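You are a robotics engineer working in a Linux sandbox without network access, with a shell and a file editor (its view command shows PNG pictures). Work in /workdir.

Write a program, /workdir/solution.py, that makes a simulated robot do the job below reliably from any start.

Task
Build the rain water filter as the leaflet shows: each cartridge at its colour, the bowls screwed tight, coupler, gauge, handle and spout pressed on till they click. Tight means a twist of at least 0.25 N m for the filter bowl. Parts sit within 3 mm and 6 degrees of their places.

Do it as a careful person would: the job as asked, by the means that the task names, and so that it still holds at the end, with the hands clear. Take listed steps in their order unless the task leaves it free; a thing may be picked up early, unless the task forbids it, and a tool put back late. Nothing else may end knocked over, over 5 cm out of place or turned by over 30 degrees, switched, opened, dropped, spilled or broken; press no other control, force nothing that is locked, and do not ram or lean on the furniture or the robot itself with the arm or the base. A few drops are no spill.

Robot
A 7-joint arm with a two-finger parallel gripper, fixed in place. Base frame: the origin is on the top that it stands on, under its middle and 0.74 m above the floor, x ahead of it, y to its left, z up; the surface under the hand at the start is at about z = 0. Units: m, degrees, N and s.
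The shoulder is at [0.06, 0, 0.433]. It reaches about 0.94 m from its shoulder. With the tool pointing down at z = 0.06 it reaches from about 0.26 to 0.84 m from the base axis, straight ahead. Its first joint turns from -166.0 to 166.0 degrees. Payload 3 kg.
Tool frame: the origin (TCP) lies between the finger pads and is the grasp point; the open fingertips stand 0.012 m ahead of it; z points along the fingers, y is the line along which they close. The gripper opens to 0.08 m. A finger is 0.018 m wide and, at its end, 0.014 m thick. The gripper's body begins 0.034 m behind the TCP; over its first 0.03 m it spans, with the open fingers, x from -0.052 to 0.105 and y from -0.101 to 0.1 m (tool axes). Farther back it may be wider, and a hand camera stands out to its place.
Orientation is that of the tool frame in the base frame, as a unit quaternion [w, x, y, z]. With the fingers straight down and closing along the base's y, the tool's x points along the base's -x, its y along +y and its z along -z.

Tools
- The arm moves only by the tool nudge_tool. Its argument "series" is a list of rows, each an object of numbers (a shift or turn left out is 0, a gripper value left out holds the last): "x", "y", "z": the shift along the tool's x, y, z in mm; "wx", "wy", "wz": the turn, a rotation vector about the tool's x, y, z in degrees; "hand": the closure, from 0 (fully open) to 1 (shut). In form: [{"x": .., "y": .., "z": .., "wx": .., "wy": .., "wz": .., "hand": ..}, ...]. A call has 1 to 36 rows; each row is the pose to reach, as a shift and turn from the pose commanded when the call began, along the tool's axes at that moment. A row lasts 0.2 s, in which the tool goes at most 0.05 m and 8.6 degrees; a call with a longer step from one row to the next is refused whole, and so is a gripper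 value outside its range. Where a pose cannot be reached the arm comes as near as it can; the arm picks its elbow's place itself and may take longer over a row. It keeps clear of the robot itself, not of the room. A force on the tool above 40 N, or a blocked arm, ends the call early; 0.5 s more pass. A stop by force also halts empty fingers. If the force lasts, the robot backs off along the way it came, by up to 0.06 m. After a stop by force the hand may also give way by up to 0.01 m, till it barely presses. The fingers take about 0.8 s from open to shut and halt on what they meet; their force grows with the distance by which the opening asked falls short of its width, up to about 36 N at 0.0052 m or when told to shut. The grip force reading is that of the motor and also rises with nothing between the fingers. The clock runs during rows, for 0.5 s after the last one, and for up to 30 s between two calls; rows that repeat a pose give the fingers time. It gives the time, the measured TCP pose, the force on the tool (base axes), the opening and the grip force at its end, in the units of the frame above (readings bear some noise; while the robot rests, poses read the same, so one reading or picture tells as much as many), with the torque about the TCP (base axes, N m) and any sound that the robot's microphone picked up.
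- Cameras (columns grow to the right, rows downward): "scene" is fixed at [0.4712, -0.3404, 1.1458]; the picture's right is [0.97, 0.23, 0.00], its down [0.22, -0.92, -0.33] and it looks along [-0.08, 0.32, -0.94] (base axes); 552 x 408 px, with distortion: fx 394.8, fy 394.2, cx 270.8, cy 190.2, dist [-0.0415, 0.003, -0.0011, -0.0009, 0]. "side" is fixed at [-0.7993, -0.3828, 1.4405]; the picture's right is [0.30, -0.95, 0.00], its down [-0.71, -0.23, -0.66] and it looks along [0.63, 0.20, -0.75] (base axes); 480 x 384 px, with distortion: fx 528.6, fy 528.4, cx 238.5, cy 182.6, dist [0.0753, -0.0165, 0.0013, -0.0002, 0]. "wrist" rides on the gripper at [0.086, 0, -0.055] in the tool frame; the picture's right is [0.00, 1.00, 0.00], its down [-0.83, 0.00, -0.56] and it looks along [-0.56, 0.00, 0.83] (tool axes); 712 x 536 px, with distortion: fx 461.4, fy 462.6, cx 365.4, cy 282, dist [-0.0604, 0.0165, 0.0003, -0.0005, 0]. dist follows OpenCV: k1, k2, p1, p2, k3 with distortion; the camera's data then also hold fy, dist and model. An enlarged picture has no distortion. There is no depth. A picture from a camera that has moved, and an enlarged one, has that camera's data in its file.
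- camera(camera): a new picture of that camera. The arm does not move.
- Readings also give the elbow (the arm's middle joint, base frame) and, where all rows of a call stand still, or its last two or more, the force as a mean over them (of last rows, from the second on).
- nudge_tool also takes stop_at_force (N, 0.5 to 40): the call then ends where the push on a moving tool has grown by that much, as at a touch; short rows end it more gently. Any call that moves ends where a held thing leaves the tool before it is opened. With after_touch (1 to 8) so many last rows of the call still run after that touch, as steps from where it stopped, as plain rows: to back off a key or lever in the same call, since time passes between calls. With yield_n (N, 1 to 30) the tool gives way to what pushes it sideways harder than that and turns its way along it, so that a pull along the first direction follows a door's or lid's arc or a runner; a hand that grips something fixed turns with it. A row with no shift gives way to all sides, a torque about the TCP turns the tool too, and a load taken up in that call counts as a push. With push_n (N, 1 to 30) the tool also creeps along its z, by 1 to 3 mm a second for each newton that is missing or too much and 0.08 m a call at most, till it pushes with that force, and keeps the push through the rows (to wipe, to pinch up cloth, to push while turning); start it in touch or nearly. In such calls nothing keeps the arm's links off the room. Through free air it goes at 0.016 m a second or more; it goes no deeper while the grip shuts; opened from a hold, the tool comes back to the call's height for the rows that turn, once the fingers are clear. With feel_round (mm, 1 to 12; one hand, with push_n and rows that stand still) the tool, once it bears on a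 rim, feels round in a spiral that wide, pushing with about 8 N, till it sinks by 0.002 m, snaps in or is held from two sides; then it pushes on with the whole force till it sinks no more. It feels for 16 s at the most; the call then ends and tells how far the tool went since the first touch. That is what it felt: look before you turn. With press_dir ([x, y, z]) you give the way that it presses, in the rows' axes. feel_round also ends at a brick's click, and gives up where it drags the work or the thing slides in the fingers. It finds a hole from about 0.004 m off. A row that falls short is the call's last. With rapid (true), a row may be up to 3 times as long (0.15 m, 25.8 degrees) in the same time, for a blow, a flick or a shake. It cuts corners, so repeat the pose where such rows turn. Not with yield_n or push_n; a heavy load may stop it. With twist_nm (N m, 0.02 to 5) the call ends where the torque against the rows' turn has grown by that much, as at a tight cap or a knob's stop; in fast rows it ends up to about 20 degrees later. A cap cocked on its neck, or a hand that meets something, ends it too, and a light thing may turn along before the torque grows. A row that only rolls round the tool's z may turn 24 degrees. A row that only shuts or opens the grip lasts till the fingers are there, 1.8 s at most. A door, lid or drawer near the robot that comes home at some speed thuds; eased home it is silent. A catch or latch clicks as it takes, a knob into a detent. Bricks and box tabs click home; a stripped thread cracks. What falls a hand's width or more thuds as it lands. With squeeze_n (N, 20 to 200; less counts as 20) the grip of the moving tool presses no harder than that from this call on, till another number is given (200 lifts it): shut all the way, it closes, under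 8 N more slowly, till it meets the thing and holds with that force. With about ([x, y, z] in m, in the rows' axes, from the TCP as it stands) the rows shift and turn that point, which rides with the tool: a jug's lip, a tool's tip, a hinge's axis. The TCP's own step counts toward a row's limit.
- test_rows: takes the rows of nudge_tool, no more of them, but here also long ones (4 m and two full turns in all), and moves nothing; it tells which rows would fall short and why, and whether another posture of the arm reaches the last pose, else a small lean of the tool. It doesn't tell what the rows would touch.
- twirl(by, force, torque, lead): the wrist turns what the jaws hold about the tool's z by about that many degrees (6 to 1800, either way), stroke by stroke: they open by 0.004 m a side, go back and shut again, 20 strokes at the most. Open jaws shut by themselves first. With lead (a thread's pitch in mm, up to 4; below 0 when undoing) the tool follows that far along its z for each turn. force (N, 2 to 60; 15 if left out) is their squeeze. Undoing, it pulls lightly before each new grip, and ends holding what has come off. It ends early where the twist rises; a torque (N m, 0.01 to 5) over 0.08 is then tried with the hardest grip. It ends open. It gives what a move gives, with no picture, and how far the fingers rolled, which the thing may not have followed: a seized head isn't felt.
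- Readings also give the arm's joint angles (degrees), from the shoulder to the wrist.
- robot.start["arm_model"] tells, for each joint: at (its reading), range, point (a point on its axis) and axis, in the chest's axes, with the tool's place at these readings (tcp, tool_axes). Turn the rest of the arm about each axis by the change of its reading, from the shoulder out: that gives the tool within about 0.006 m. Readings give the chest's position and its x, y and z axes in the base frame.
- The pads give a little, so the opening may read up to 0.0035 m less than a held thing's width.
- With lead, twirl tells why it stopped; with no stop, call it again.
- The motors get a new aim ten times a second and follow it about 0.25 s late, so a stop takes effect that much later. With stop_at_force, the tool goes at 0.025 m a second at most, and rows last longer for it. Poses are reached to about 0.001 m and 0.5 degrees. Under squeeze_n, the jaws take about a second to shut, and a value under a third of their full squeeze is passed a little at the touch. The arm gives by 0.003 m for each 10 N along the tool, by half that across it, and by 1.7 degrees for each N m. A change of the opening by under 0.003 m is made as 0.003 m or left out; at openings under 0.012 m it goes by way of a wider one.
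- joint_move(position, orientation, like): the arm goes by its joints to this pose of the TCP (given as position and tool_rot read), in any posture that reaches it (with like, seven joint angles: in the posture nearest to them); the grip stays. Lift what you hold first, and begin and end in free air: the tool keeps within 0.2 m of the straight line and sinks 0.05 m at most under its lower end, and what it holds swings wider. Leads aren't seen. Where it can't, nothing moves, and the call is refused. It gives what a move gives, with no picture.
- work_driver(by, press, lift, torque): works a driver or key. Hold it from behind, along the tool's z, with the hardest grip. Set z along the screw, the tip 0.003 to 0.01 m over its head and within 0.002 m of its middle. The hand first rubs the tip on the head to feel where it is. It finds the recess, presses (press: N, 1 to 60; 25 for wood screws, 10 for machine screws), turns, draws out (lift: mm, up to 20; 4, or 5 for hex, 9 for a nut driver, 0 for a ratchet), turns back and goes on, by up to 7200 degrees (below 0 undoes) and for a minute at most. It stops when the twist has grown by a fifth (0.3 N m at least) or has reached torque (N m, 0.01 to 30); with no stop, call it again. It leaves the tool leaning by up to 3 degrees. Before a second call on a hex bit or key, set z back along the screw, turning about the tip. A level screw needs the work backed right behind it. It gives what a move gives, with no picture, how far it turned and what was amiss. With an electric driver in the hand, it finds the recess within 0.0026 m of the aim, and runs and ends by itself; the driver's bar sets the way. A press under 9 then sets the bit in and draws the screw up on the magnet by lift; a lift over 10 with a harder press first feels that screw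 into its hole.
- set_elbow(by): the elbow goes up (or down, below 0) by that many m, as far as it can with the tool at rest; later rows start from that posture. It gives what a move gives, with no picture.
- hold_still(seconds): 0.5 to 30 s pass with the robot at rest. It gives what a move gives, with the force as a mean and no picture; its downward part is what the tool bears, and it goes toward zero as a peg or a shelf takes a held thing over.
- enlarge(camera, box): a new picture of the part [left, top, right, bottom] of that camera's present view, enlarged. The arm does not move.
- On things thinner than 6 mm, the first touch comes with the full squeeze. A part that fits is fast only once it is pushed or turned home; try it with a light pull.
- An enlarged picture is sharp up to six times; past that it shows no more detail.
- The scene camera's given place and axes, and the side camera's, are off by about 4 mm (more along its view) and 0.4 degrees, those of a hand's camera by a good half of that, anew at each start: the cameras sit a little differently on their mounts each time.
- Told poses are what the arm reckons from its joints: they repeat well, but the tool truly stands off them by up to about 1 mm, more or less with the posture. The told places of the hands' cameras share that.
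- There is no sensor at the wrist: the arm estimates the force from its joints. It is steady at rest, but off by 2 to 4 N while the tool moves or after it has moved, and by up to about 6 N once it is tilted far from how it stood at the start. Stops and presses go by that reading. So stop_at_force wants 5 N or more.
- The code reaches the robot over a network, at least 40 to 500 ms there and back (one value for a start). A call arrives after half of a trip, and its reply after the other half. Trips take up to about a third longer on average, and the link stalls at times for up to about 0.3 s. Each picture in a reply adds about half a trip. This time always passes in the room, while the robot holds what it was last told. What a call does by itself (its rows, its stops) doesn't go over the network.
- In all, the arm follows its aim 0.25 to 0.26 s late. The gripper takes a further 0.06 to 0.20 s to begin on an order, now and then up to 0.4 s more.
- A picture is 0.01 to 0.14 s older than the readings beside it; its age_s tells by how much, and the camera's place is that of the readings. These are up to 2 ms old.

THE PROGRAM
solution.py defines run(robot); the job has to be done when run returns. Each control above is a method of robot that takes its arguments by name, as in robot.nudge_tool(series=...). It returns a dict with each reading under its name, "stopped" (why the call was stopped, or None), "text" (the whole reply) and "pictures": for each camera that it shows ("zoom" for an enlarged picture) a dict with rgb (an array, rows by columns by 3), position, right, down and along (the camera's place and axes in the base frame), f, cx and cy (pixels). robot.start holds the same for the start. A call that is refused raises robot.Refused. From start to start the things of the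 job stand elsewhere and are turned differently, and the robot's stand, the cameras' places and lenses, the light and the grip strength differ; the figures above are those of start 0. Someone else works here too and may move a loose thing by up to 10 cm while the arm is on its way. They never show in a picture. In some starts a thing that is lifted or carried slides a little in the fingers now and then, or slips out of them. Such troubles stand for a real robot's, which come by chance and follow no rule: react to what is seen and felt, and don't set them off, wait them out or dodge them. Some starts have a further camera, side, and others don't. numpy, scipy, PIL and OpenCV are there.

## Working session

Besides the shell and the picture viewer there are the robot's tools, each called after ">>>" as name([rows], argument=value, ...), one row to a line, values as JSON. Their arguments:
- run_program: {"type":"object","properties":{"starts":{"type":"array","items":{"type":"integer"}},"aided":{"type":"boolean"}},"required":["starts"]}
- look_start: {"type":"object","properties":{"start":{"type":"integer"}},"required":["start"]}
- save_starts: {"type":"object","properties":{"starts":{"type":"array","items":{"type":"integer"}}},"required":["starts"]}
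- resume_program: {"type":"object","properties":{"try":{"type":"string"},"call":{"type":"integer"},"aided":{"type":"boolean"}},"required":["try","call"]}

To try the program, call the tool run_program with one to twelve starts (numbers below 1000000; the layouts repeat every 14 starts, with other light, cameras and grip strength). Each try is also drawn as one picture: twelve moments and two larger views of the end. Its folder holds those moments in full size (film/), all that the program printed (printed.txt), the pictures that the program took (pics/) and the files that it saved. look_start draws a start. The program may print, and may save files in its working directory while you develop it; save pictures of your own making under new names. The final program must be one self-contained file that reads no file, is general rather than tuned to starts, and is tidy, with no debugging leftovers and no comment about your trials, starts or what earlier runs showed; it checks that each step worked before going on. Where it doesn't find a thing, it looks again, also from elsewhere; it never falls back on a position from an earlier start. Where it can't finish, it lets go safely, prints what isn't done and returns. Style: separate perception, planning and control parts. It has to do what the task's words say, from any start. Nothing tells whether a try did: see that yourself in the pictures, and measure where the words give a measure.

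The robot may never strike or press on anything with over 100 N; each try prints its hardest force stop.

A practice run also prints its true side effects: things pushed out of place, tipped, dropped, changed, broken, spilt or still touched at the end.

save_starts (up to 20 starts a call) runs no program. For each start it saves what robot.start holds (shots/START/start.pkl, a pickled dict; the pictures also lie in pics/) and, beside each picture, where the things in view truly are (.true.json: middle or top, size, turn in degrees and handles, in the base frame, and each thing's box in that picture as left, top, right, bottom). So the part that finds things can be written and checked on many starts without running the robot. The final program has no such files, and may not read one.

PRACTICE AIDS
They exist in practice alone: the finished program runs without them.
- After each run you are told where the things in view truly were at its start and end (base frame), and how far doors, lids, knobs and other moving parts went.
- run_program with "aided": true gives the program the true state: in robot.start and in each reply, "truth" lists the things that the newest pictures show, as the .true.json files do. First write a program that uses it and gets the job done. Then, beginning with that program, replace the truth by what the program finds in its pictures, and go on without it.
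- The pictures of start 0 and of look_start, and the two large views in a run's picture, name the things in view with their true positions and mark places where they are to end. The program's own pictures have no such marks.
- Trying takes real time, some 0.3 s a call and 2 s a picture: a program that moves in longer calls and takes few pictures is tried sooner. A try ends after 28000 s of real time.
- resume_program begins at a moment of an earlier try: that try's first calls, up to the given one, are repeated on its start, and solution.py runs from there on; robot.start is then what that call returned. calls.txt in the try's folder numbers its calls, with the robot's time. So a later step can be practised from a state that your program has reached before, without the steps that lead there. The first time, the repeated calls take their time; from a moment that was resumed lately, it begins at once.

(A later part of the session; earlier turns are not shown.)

>>> run_program(starts=[59,60,63,65,68,69])

```text
start 59: the program ran to its end; ended at 2138 s after 1025 calls; force stops 0; side effects: none; picture: runs/038_start59/film.png
truly, at the start (base frame, m): bowl seal middle [0.347, 0.209, 0.018], turned -92.0 degrees; mesh cartridge middle [0.306, 0.388, 0.045], turned 124.0 degrees; cartridge plug middle [0.237, -0.136, 0.014], turned 172.0 degrees; bowl seal middle [0.344, 0.114, 0.018], turned -92.0 degrees; sediment cartridge middle [0.303, 0.494, 0.045], turned -170.0 degrees; cartridge plug middle [0.407, -0.221, 0.014], turned -176.0 degrees; bowl seal middle [0.341, 0.019, 0.018], turned -92.0 degrees; carbon cartridge middle [0.136, 0.398, 0.045], turned 122.0 degrees; cartridge plug middle [0.363, -0.344, 0.014], turned -120.0 degrees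; inlet strainer middle [0.318, -0.068, 0.014], turned 28.0 degrees; filter bowl middle [-0.034, 0.501, 0.029], turned 101.0 degrees; filter bowl middle [0.206, 0.481, 0.065], turned -69.0 degrees; filter bowl middle [0.251, 0.637, 0.029], turned 51.0 degrees; hose coupler middle [0.231, -0.242, 0.062], turned -111.0 degrees; pressure gauge middle [0.151, -0.279, 0.028], turned -111.0 degrees; tap handle middle [0.13, -0.337, 0.041], turned -111.0 degrees
truly, at the end (base frame, m): bowl seal middle [0.215, 0.12, 0.042], turned -82.0 degrees; mesh cartridge middle [0.215, 0.214, 0.103], turned 175.0 degrees; cartridge plug middle [0.214, 0.119, 0.152], turned -75.0 degrees; bowl seal middle [0.214, 0.025, 0.042], turned 56.0 degrees; sediment cartridge middle [0.214, 0.12, 0.103], turned 179.0 degrees; cartridge plug middle [0.215, 0.024, 0.152], turned -148.0 degrees; bowl seal middle [0.214, 0.215, 0.042], turned 162.0 degrees; carbon cartridge middle [0.216, 0.025, 0.103], turned -28.0 degrees; cartridge plug middle [0.215, 0.215, 0.152], turned 137.0 degrees; inlet strainer middle [0.243, 0.299, 0.076], turned 73.0 degrees; filter bowl middle [0.215, 0.12, 0.11], turned -139.0 degrees; filter bowl middle [0.215, 0.025, 0.11], turned 40.0 degrees; filter bowl middle [0.215, 0.215, 0.11], turned -138.0 degrees; hose coupler middle [0.243, 0.3, 0.087], turned 6.0 degrees; pressure gauge middle [0.187, 0.3, 0.061], turned -91.0 degrees; tap handle middle [0.245, -0.048, 0.068], turned -90.0 degrees
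seal 3: it has shifted in the fingers
seal 1: it has slipped out of the fingers
plug 1: it has slipped out of the fingers
The filter is built.

start 60: the program ran to its end; ended at 2606 s after 807 calls; force stops 0; side effects: none; picture: runs/038_start60/film.png
truly, at the start (base frame, m): bowl seal middle [0.512, 0.045, 0.018], turned -135.0 degrees; mesh cartridge middle [0.575, 0.121, 0.045], turned -112.0 degrees; cartridge plug middle [0.322, -0.165, 0.014], turned 64.0 degrees; bowl seal middle [0.445, -0.023, 0.018], turned -135.0 degrees; sediment cartridge middle [0.628, 0.212, 0.045], turned -161.0 degrees; cartridge plug middle [0.239, 0.068, 0.014], turned -138.0 degrees; bowl seal middle [0.378, -0.09, 0.018], turned -135.0 degrees; carbon cartridge middle [0.479, 0.328, 0.045], turned 58.0 degrees; cartridge plug middle [0.181, 0.027, 0.014], turned 85.0 degrees; inlet strainer middle [0.451, -0.133, 0.014], turned 86.0 degrees; filter bowl middle [0.586, 0.452, 0.029], turned -118.0 degrees; filter bowl middle [0.657, 0.328, 0.065], turned -110.0 degrees; filter bowl middle [0.771, 0.4, 0.029], turned 101.0 degrees; hose coupler middle [0.245, -0.241, 0.062], turned -140.0 degrees; pressure gauge middle [0.157, -0.234, 0.028], turned -140.0 degrees; tap handle middle [0.11, -0.274, 0.041], turned -140.0 degrees
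truly, at the end (base frame, m): bowl seal middle [0.446, 0.142, 0.042], turned -151.0 degrees; mesh cartridge middle [0.445, 0.141, 0.103], turned 135.0 degrees; cartridge plug middle [0.445, 0.141, 0.152], turned 112.0 degrees; bowl seal middle [0.378, 0.074, 0.042], turned 31.0 degrees; sediment cartridge middle [0.378, 0.074, 0.103], turned 9.0 degrees; cartridge plug middle [0.311, 0.008, 0.152], turned 39.0 degrees; bowl seal middle [0.31, 0.007, 0.042], turned -160.0 degrees; carbon cartridge middle [0.311, 0.008, 0.103], turned 26.0 degrees; cartridge plug middle [0.377, 0.074, 0.152], turned -65.0 degrees; inlet strainer middle [0.451, -0.133, 0.014], turned 86.0 degrees; filter bowl middle [0.445, 0.142, 0.11], turned -153.0 degrees; filter bowl middle [0.311, 0.007, 0.11], turned -139.0 degrees; filter bowl middle [0.865, 0.411, 0.029], turned -169.0 degrees; hose coupler middle [0.36, -0.401, 0.037], turned 164.0 degrees; pressure gauge middle [0.157, -0.234, 0.028], turned -140.0 degrees; tap handle middle [0.11, -0.274, 0.041], turned -140.0 degrees
bowl 2: something is in the way
bowl 2: something is in the way
bowl 2: something is in the way
bowl 2: it has slipped out of the fingers
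bowl 2: the hand cannot get at it
bowl 2: the hand cannot get at it
bowl 2: the hand cannot get at it
bowl 2: the hand cannot get at it
bowl 2: the hand cannot get at it
bowl 2: the hand cannot get at it
bowl 2: the hand cannot get at it
bowl 2: the hand cannot get at it
Not done: bowl 2, strainer, coupler, gauge, spout, handle

start 63: the program ran to its end; ended at 2118 s after 915 calls; force stops 0; side effects: none; picture: runs/038_start63/film.png
truly, at the start (base frame, m): bowl seal middle [0.349, 0.141, 0.018], turned -95.0 degrees; mesh cartridge middle [0.287, 0.466, 0.045], turned 130.0 degrees; cartridge plug middle [0.414, -0.208, 0.014], turned -113.0 degrees; bowl seal middle [0.34, 0.046, 0.018], turned -95.0 degrees; sediment cartridge middle [0.211, 0.435, 0.045], turned -147.0 degrees; cartridge plug middle [0.247, -0.123, 0.014], turned 128.0 degrees; bowl seal middle [0.331, -0.049, 0.018], turned -95.0 degrees; carbon cartridge middle [0.076, 0.329, 0.045], turned 131.0 degrees; cartridge plug middle [0.368, -0.322, 0.014], turned 23.0 degrees; inlet strainer middle [0.254, -0.31, 0.014], turned -175.0 degrees; filter bowl middle [0.041, 0.484, 0.029], turned -150.0 degrees; filter bowl middle [0.211, 0.583, 0.029], turned 49.0 degrees; filter bowl middle [0.439, 0.414, 0.065], turned -102.0 degrees; hose coupler middle [0.232, -0.246, 0.062], turned -111.0 degrees; pressure gauge middle [0.152, -0.283, 0.028], turned -111.0 degrees; tap handle middle [0.13, -0.341, 0.041], turned -111.0 degrees
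truly, at the end (base frame, m): bowl seal middle [0.215, 0.12, 0.042], turned -32.0 degrees; mesh cartridge middle [0.214, 0.215, 0.103], turned 124.0 degrees; cartridge plug middle [0.215, 0.024, 0.152], turned -34.0 degrees; bowl seal middle [0.214, 0.025, 0.042], turned -46.0 degrees; sediment cartridge middle [0.215, 0.12, 0.103], turned 110.0 degrees; cartridge plug middle [0.215, 0.216, 0.152], turned 118.0 degrees; bowl seal middle [0.215, 0.215, 0.042], turned 31.0 degrees; carbon cartridge middle [0.215, 0.025, 0.103], turned 47.0 degrees; cartridge plug middle [0.214, 0.12, 0.152], turned 85.0 degrees; filter bowl middle [0.215, 0.12, 0.11], turned -138.0 degrees; filter bowl middle [0.215, 0.215, 0.11], turned -93.0 degrees; filter bowl middle [0.215, 0.025, 0.11], turned 32.0 degrees; hose coupler middle [0.243, 0.3, 0.087], turned 21.0 degrees; pressure gauge middle [0.187, 0.3, 0.061], turned -90.0 degrees; tap handle middle [0.245, -0.048, 0.068], turned -91.0 degrees; swan neck spout middle [0.164, -0.071, 0.123], turned -70.0 degrees
The filter is built.

start 65: the program ran to its end; ended at 1980 s after 964 calls; force stops 0; side effects: none; picture: runs/038_start65/film.png
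truly, at the start (base frame, m): bowl seal middle [0.341, 0.239, 0.018], turned -91.0 degrees; mesh cartridge middle [0.263, 0.363, 0.045], turned 11.0 degrees; cartridge plug middle [0.246, -0.135, 0.014], turned -38.0 degrees; bowl seal middle [0.339, 0.144, 0.018], turned -91.0 degrees; sediment cartridge middle [0.369, 0.357, 0.045], turned -34.0 degrees; cartridge plug middle [0.316, -0.219, 0.014], turned -169.0 degrees; bowl seal middle [0.337, 0.049, 0.018], turned -91.0 degrees; carbon cartridge middle [0.117, 0.332, 0.045], turned -1.0 degrees; cartridge plug middle [0.408, -0.263, 0.014], turned 11.0 degrees; inlet strainer middle [0.353, -0.116, 0.014], turned 116.0 degrees; filter bowl middle [0.08, 0.605, 0.029], turned 18.0 degrees; filter bowl middle [0.233, 0.498, 0.029], turned 80.0 degrees; filter bowl middle [0.417, 0.566, 0.029], turned 147.0 degrees; hose coupler middle [0.261, -0.226, 0.062], turned -100.0 degrees; pressure gauge middle [0.19, -0.277, 0.028], turned -100.0 degrees; tap handle middle [0.179, -0.338, 0.041], turned -100.0 degrees
truly, at the end (base frame, m): bowl seal middle [0.215, 0.215, 0.042], turned 83.0 degrees; mesh cartridge middle [0.215, 0.215, 0.103], turned 0.0 degrees; cartridge plug middle [0.214, 0.026, 0.152], turned 16.0 degrees; bowl seal middle [0.214, 0.121, 0.042], turned -87.0 degrees; sediment cartridge middle [0.215, 0.12, 0.103], turned -60.0 degrees; cartridge plug middle [0.215, 0.12, 0.152], turned -133.0 degrees; bowl seal middle [0.214, 0.025, 0.042], turned 47.0 degrees; carbon cartridge middle [0.215, 0.025, 0.103], turned -77.0 degrees; cartridge plug middle [0.215, 0.215, 0.152], turned 103.0 degrees; inlet strainer middle [0.242, 0.3, 0.076], turned 136.0 degrees; filter bowl middle [0.215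, 0.215, 0.11], turned -138.0 degrees; filter bowl middle [0.215, 0.025, 0.11], turned 162.0 degrees; filter bowl middle [0.215, 0.12, 0.11], turned -138.0 degrees; hose coupler middle [0.243, 0.3, 0.087], turned 18.0 degrees; pressure gauge middle [0.187, 0.3, 0.061], turned -90.0 degrees; tap handle middle [0.245, -0.048, 0.068], turned -90.0 degrees
seal 1: it is not yet home
spout: no way there
The filter is built.

start 68: the program ran to its end; ended at 4750 s after 2018 calls; force stops 2, the hardest at 129 N; side effects: none; picture: runs/038_start68/film.png
truly, at the start (base frame, m): bowl seal middle [0.526, 0.025, 0.018], turned -133.0 degrees; mesh cartridge middle [0.671, 0.273, 0.045], turned -76.0 degrees; cartridge plug middle [0.297, -0.154, 0.014], turned 68.0 degrees; bowl seal middle [0.462, -0.045, 0.018], turned -133.0 degrees; sediment cartridge middle [0.672, 0.164, 0.045], turned 163.0 degrees; cartridge plug middle [0.263, 0.098, 0.014], turned 125.0 degrees; bowl seal middle [0.398, -0.115, 0.018], turned -133.0 degrees; carbon cartridge middle [0.535, 0.329, 0.045], turned -47.0 degrees; cartridge plug middle [0.168, -0.072, 0.014], turned -92.0 degrees; inlet strainer middle [0.211, -0.322, 0.014], turned 118.0 degrees; filter bowl middle [0.607, 0.469, 0.029], turned 148.0 degrees; filter bowl middle [0.781, 0.413, 0.029], turned -53.0 degrees; filter bowl middle [0.829, 0.252, 0.029], turned -159.0 degrees; hose coupler middle [0.222, -0.201, 0.062], turned -135.0 degrees; pressure gauge middle [0.134, -0.201, 0.028], turned -135.0 degrees; tap handle middle [0.091, -0.245, 0.041], turned -135.0 degrees
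truly, at the end (base frame, m): bowl seal middle [0.446, 0.142, 0.042], turned 24.0 degrees; mesh cartridge middle [0.446, 0.141, 0.103], turned 77.0 degrees; cartridge plug middle [0.377, 0.074, 0.152], turned 106.0 degrees; bowl seal middle [0.378, 0.074, 0.042], turned 4.0 degrees; sediment cartridge middle [0.378, 0.074, 0.103], turned -18.0 degrees; cartridge plug middle [0.312, 0.008, 0.152], turned -79.0 degrees; bowl seal middle [0.31, 0.007, 0.042], turned -124.0 degrees; carbon cartridge middle [0.311, 0.007, 0.103], turned -68.0 degrees; cartridge plug middle [0.447, 0.141, 0.152], turned -150.0 degrees; inlet strainer middle [0.525, 0.182, 0.076], turned 158.0 degrees; filter bowl middle [0.311, 0.007, 0.11], turned 94.0 degrees; filter bowl middle [0.445, 0.142, 0.11], turned 132.0 degrees; filter bowl middle [0.378, 0.074, 0.11], turned -168.0 degrees; hose coupler middle [0.525, 0.182, 0.087], turned -70.0 degrees; pressure gauge middle [0.486, 0.221, 0.061], turned -136.0 degrees; tap handle middle [0.281, -0.066, 0.068], turned -134.0 degrees
bowl 3: it has shifted in the fingers
bowl 3: something is in the way
bowl 3: something is in the way
bowl 3: the place for it is taken
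bowl 3: something is in the way
bowl 2: the place for it is taken
bowl 1: something is in the way
spout: the arm was stopped on its way
The filter is built.

start 69: the program ran to its end; ended at 2413 s after 1033 calls; force stops 0; side effects: none; picture: runs/038_start69/film.png
truly, at the start (base frame, m): bowl seal middle [0.374, 0.284, 0.018], turned -101.0 degrees; mesh cartridge middle [0.257, 0.42, 0.045], turned 113.0 degrees; cartridge plug middle [0.367, -0.31, 0.014], turned -125.0 degrees; bowl seal middle [0.356, 0.19, 0.018], turned -101.0 degrees; sediment cartridge middle [0.387, 0.408, 0.045], turned 172.0 degrees; cartridge plug middle [0.402, -0.218, 0.014], turned -173.0 degrees; bowl seal middle [0.338, 0.097, 0.018], turned -101.0 degrees; carbon cartridge middle [0.068, 0.355, 0.045], turned -123.0 degrees; cartridge plug middle [0.333, -0.066, 0.014], turned 178.0 degrees; inlet strainer middle [0.409, -0.056, 0.014], turned -160.0 degrees; filter bowl middle [0.15, 0.54, 0.029], turned 89.0 degrees; filter bowl middle [0.258, 0.563, 0.029], turned 66.0 degrees; filter bowl middle [0.411, 0.512, 0.029], turned -137.0 degrees; hose coupler middle [0.262, -0.173, 0.062], turned -89.0 degrees; pressure gauge middle [0.201, -0.236, 0.028], turned -89.0 degrees; tap handle middle [0.201, -0.298, 0.041], turned -89.0 degrees
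truly, at the end (base frame, m): bowl seal middle [0.215, 0.214, 0.042], turned 51.0 degrees; mesh cartridge middle [0.216, 0.215, 0.103], turned 104.0 degrees; cartridge plug middle [0.215, 0.025, 0.152], turned -63.0 degrees; bowl seal middle [0.214, 0.12, 0.042], turned 50.0 degrees; sediment cartridge middle [0.215, 0.12, 0.103], turned -171.0 degrees; cartridge plug middle [0.215, 0.215, 0.152], turned -113.0 degrees; bowl seal middle [0.214, 0.025, 0.042], turned -124.0 degrees; carbon cartridge middle [0.215, 0.025, 0.103], turned 149.0 degrees; cartridge plug middle [0.214, 0.12, 0.152], turned -115.0 degrees; inlet strainer middle [0.243, 0.3, 0.076], turned -140.0 degrees; filter bowl middle [0.215, 0.025, 0.11], turned 176.0 degrees; filter bowl middle [0.215, 0.215, 0.11], turned -123.0 degrees; filter bowl middle [0.215, 0.12, 0.11], turned 177.0 degrees; hose coupler middle [0.243, 0.3, 0.087], turned 20.0 degrees; pressure gauge middle [0.187, 0.3, 0.061], turned -90.0 degrees; tap handle middle [0.245, -0.048, 0.068], turned -89.0 degrees
cartridge 1: it has slipped out of the fingers
plug 3: it lies otherwise than it seemed
plug 3: it is not where it was
plug 3: it lies otherwise than it seemed
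plug 3: it lies otherwise than it seemed
plug 2: it is not where it was
plug 1: it lies otherwise than it seemed
The filter is built.
```

```bash
cd /workdir && ls runs | tail -10 && wc -l src/*.py
```

```text
037_start45
037_start48
037_start53
037_start54
038_start59
038_start60
038_start63
038_start65
038_start68
038_start69
   220 src/a_geometry.py
   224 src/b_solids.py
   209 src/c_kit.py
   115 src/d_view.py
   136 src/e_fit.py
   186 src/f_find.py
   305 src/g_scene.py
   567 src/h_plan.py
   145 src/i_hand.py
   367 src/j_work.py
   345 src/k_job.py
  2819 total
```

```bash
cd /workdir && cat runs/038_start68/printed.txt | head -80; ls runs/038_start68 | head; wc -l runs/038_start68/log.txt; cat dev/calls.py; cat dev/lib.py
```

```text
bowl 3: it has shifted in the fingers
bowl 3: something is in the way
bowl 3: something is in the way
bowl 3: the place for it is taken
bowl 3: something is in the way
bowl 2: the place for it is taken
bowl 1: something is in the way
spout: the arm was stopped on its way
The filter is built.
calls.pkl
calls.txt
film
film.png
log.txt
looks.pkl
pics
printed.txt
solution.py
state_0000.pkl
729 runs/038_start68/log.txt
import pickle,sys,numpy as np
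np.set_printoptions(suppress=True,linewidth=200,precision=1)
f=open(f'/workdir/runs/{sys.argv[1]}/calls.pkl','rb'); a,b=int(sys.argv[2]),int(sys.argv[3])
while True:
    try: n,name,kw,r=pickle.load(f)
    except EOFError: break
    if a<=n<=b and 'position' in r:
        k={x:y for x,y in kw.items() if x not in('series','position','orientation','like')}
        last=kw.get('series',[{}])[-1]
        print(n,name[:5],len(kw.get('series',[])),'t%.1f'%r.get('time_s',0),{x:round(y,1) for x,y in last.items() if abs(y)>.05},k,'p',np.array(r['position'])*1000,'F',np.array(r['ft_force']),'T',np.round(r['torque'],2).tolist(),'gap %.1f'%(r['finger_gap']*1000),(r['stopped'] or '')[:int(sys.argv[4]) if len(sys.argv)>4 else 30],r.get('heard') or '')
import pickle,glob,time,json,sys
for _f in sorted(glob.glob('/workdir/src/*.py'))+['/workdir/dev/ortho.py']: exec(compile(open(_f).read(),_f,'exec'))
np.set_printoptions(suppress=True,linewidth=200,precision=4)
def undistorted(p):
    if 'dist' not in p or not np.any(p['dist']): return p
    K=np.array([[p['f'],0,p['cx']],[0,p.get('fy',p['f']),p['cy']],[0,0,1]]); q=dict(p); q['rgb']=cv2.undistort(p['rgb'],K,np.array(p['dist'],float)); q.pop('dist'); return q
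def truth_of(i):
    T={}
    for f in glob.glob(f'/workdir/shots/{i}/pics/*.true.json'):
        for t in json.load(open(f))['things']: T[(t['name'],tuple(t['centre']))]=t
    return list(T.values())
PAL=np.array([(200,200,200),(255,220,150),(255,60,0),(0,200,0),(0,0,255),(0,220,255),(60,140,200),(30,40,70)],float)
def paint_pic(v): return (np.einsum('khw,kc->hwc',v.paints/255.,PAL)).astype(np.uint8)
def sweep_of(i):
    d=glob.glob(f'/workdir/runs/0[12][09]_start{14+i}/calls.pkl')[0]; C=pickle.load(open(d,'rb')); out=[]; last=None
    for n,kw,r in C:
        if n=='enlarge':
            if kw['camera']=='wrist': out.append((r['pictures']['zoom'],last))
        else: last=r
    return out
def sweep_views(i,**kw): return [View(p,hand=[(fingers(80),Pose.of_reading(r)),(HAND_BODY,Pose.of_reading(r))][:1],**kw) for p,r in sweep_of(i)]
HAND_BODY=None
KINDS={k.name:k for k in globals().copy().values() if isinstance(k,Kind)}
def furn(i):
    cast,tab,T=pickle.load(open('/tmp/furn.pkl','rb'))[i]
    return sweep_views(i,cast=cast),tab,[Thing(KINDS[n],Pose(p,R)) for n,p,R in T]
def furn2(i):
    cast,tab,T,m=pickle.load(open('/tmp/furn2.pkl','rb'))[i]
    return sweep_views(i,cast=cast,mount=Pose(*m)),tab,[Thing(KINDS[n],Pose(p,R)) for n,p,R in T]
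def crops(V,p,half=.08,size=260,items=(),n=3):
    out=[]
    for v in sorted(V,key=lambda v:np.linalg.norm(v.project(p)-v.size/2)):
        u=v.project(p)
        if not v.contains(u) or not v.visible(p[None])[0]: continue
        h=half/v.pixel_size(p); sc=size/2/h; im=overlay(v,items,sc,False)
        out.append(cv2.getRectSubPix(im,(size,size),tuple((u*sc).astype(float)))[::-1,::-1])
    return out[:n]
def scene_of(i):
    tab,T=pickle.load(open(f'/workdir/dev/scene{i}.pkl','rb')); S=Scene(); S.table=tab; S.things=[Thing(KINDS[n],Pose(p,R),n in('stand','manifold')) for n,p,R in T]; return S
TNAMES={'seal':'bowl seal','cartridge':'cartridge','plug':'plug','strainer':'strainer','bowl':'filter bowl','coupler':'coupler','gauge':'gauge','handle':'handle','spout':'spout'}
def true_scene(i):
    S=scene_of(i); TR=truth_of(i); old=S.things[5:]; S.things=S.things[:5]
    for k in PARTS:
        for t in [x for x in TR if x['name'].endswith(TNAMES[k.name])]:
            c=np.array(t['centre']); R=turn(Z,t['yaw'])
            if t['tilt']>5:
                o=min([x for x in old if x.kind is k],key=lambda x:np.linalg.norm(x.centre-c)); a=o.pose.axis*(1 if abs(angle_between(o.pose.axis,Z)-t['tilt'])<10 else -1)
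                rest=min(k.rests,key=lambda r:abs(angle_between(r.axis,Z)-t['tilt'])); P=Pose(R=turn(Z,bearing(a)))@rest; P=P.shifted((c-P(k.shape.centre))*[1,1,0])
            else: P=Pose([c[0],c[1],t['foot_top_z'][0]],R)
            if k is not SPOUT: S.things.append(Thing(k,P)); S.things[-1].name=t['name']
        if len(S.of(k))<PARTS[k] and k is not SPOUT: S.things+=[x for x in old if x.kind is k]
    for t in S.things[:5]: t.pose.p[2]=0
    g=S.of(GAUGE)[0].pose; H=Pose([*g.p[:2],0],g.R); S.of(HOLDER)[0].pose=H; S.things.append(Thing(SPOUT,H@Pose([.062,.062,.007])))
    return S
def seats_of(M):
    out=[(SEAL,M@Pose([x,0,.04])) for x in BOSS_X]+[(CARTRIDGE,M@Pose([x,0,.058])) for x in BOSS_X]+[(PLUG,M@Pose([x,0,.138])) for x in BOSS_X]+[(BOWL,M@Pose([x,0,.045])) for x in BOSS_X]
    return out+[(STRAINER,M@Pose([*INLET,.062])),(COUPLER,M@Pose([*INLET,.05])),(GAUGE,M@Pose([*GAUGE_PORT,.042],turn(Z,180))),(SPOUT,M@Pose([*SPOUT_PORT,.044],turn(Z,90))),(HANDLE,M@Pose([*TAP_STEM,.052]))]
def stream(path):
    f=open(path,'rb')
    while True:
        try: yield pickle.load(f)
        except EOFError: return
def pic_of(run,n):
    for m,name,kw,r in stream(f'/workdir/runs/{run}/calls.pkl'):
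        if m==n:
            z=dict(r['pictures']['zoom']); z['rgb']=cv2.imdecode(np.frombuffer(z['rgb'],np.uint8),-1); return z
def crop_at(run,n,p,half=.05,size=400,items=()):
    v=View(pic_of(run,n),Pose(),(0.05,-0.005)); p=np.array(p,float); u=v.project(p); h=half/v.pixel_size(p); sc=size/2/h
    im=cv2.getRectSubPix(overlay(v,items,sc,False),(size,size),tuple((u*sc).astype(float)))[::-1,::-1].copy(); cv2.putText(im,str(n),(3,14),0,.5,(0,255,255),1); return im
def state_at(run,n):
    import io
    NAMED={k.name:k for k in list(globals().values()) if isinstance(k,Kind)}; NAMED.update({"seat "+s.name:s for st in LEAFLET for s in st}); NAMED.update({k:v for k,v in globals().items() if isinstance(v,type)})
    class U(pickle.Unpickler):
        def persistent_load(s,k): return NAMED[k]
    p=f'/workdir/runs/{run}/state_{n:04d}.pkl'
    b=next((b for m,b in stream(f'/workdir/runs/{run}/looks.pkl') if m==n),None) or open(p,'rb').read()
    return U(io.BytesIO(b)).load()
def view_at(run,n,st=None):
    st=st or state_at(run,n); last=None
    for m,name,kw,r in stream(f'/workdir/runs/{run}/calls.pkl'):
        if 'joint angles' in r: last=r
        if m==n: break
    z=dict(r['pictures']['zoom']); z['rgb']=cv2.imdecode(np.frombuffer(z['rgb'],np.uint8),-1)
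    v=View(z,st['mount'],st['cast'],[(fingers(round(1000*last['finger_gap'])),Pose.of_reading(last))]); v.tool=Pose.of_reading(last); v.n=n; return v
def looks_of(run): return [m for m,b in stream(f'/workdir/runs/{run}/looks.pkl')]
def vcrop(v,p,half=.05,size=330,items=(),occ=()):
    p=np.array(p,float); u=v.project(p); h=half/v.pixel_size(p); sc=size/2/h
    im=cv2.getRectSubPix(overlay(v,items,sc,False,occ),(size,size),tuple((u*sc).astype(float)))[::-1,::-1].copy(); cv2.putText(im,str(getattr(v,'n','')),(3,14),0,.5,(0,255,255),1); return im
def show(run,ns,kind,half=.06,size=380,cols=4,pt=None):
    ims=[]; V={}; last=None
    for m,name,kw,r in stream(f'/workdir/runs/{run}/calls.pkl'):
        if 'joint angles' in r: last=r
        if m in ns: V[m]=(r,last)
    for n in ns:
        st=state_at(run,n); r,last=V[n]; z=dict(r['pictures']['zoom']); z['rgb']=cv2.imdecode(np.frombuffer(z['rgb'],np.uint8),-1)
        v=View(z,st['mount'],st['cast'],[(fingers(round(1000*last['finger_gap'])),Pose.of_reading(last))]); v.n=n; tool=Pose.of_reading(last)
        if half is None: im=cv2.resize(overlay(v,[t.body for t in st['scene'].things if t.kind is kind],1,False),(size,size*536//712))[::-1,::-1].copy(); cv2.putText(im,str(n),(3,14),0,.5,(0,255,255),1); ims.append(im); continue
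        T=st['scene'].of(kind); g=st['held'] if st['held'] is not None and st['held'].kind is kind else min(T,key=lambda t:np.linalg.norm((t.centre-tool.p)[:2]))
        ims.append(vcrop(v,g.centre if pt is None else pt,half=half,size=size,items=[g.body]))
    mont(ims,cols)
def plan_pic(S,c,half=.2,size=500,but=(),marks=()):
    sp=Space(S,but); c=np.array(c,float); n=size
    xs=np.linspace(half,-half,n); P=np.dstack([c[0]+xs[:,None]+0*xs[None],c[1]+xs[None]+0*xs[:,None],np.zeros((n,n))])
    h=sp.maps[0][sp.cells(P)]; im=cv2.applyColorMap(np.uint8(np.clip(np.sqrt(np.maximum(h,0)/.16),0,1)*255),cv2.COLORMAP_TURBO)
    for m in marks:
        u=(int((half-(m[1]-c[1]))/2/half*n),int((half-(m[0]-c[0]))/2/half*n)); cv2.circle(im,u,3,(255,255,255),-1)
    return im
```

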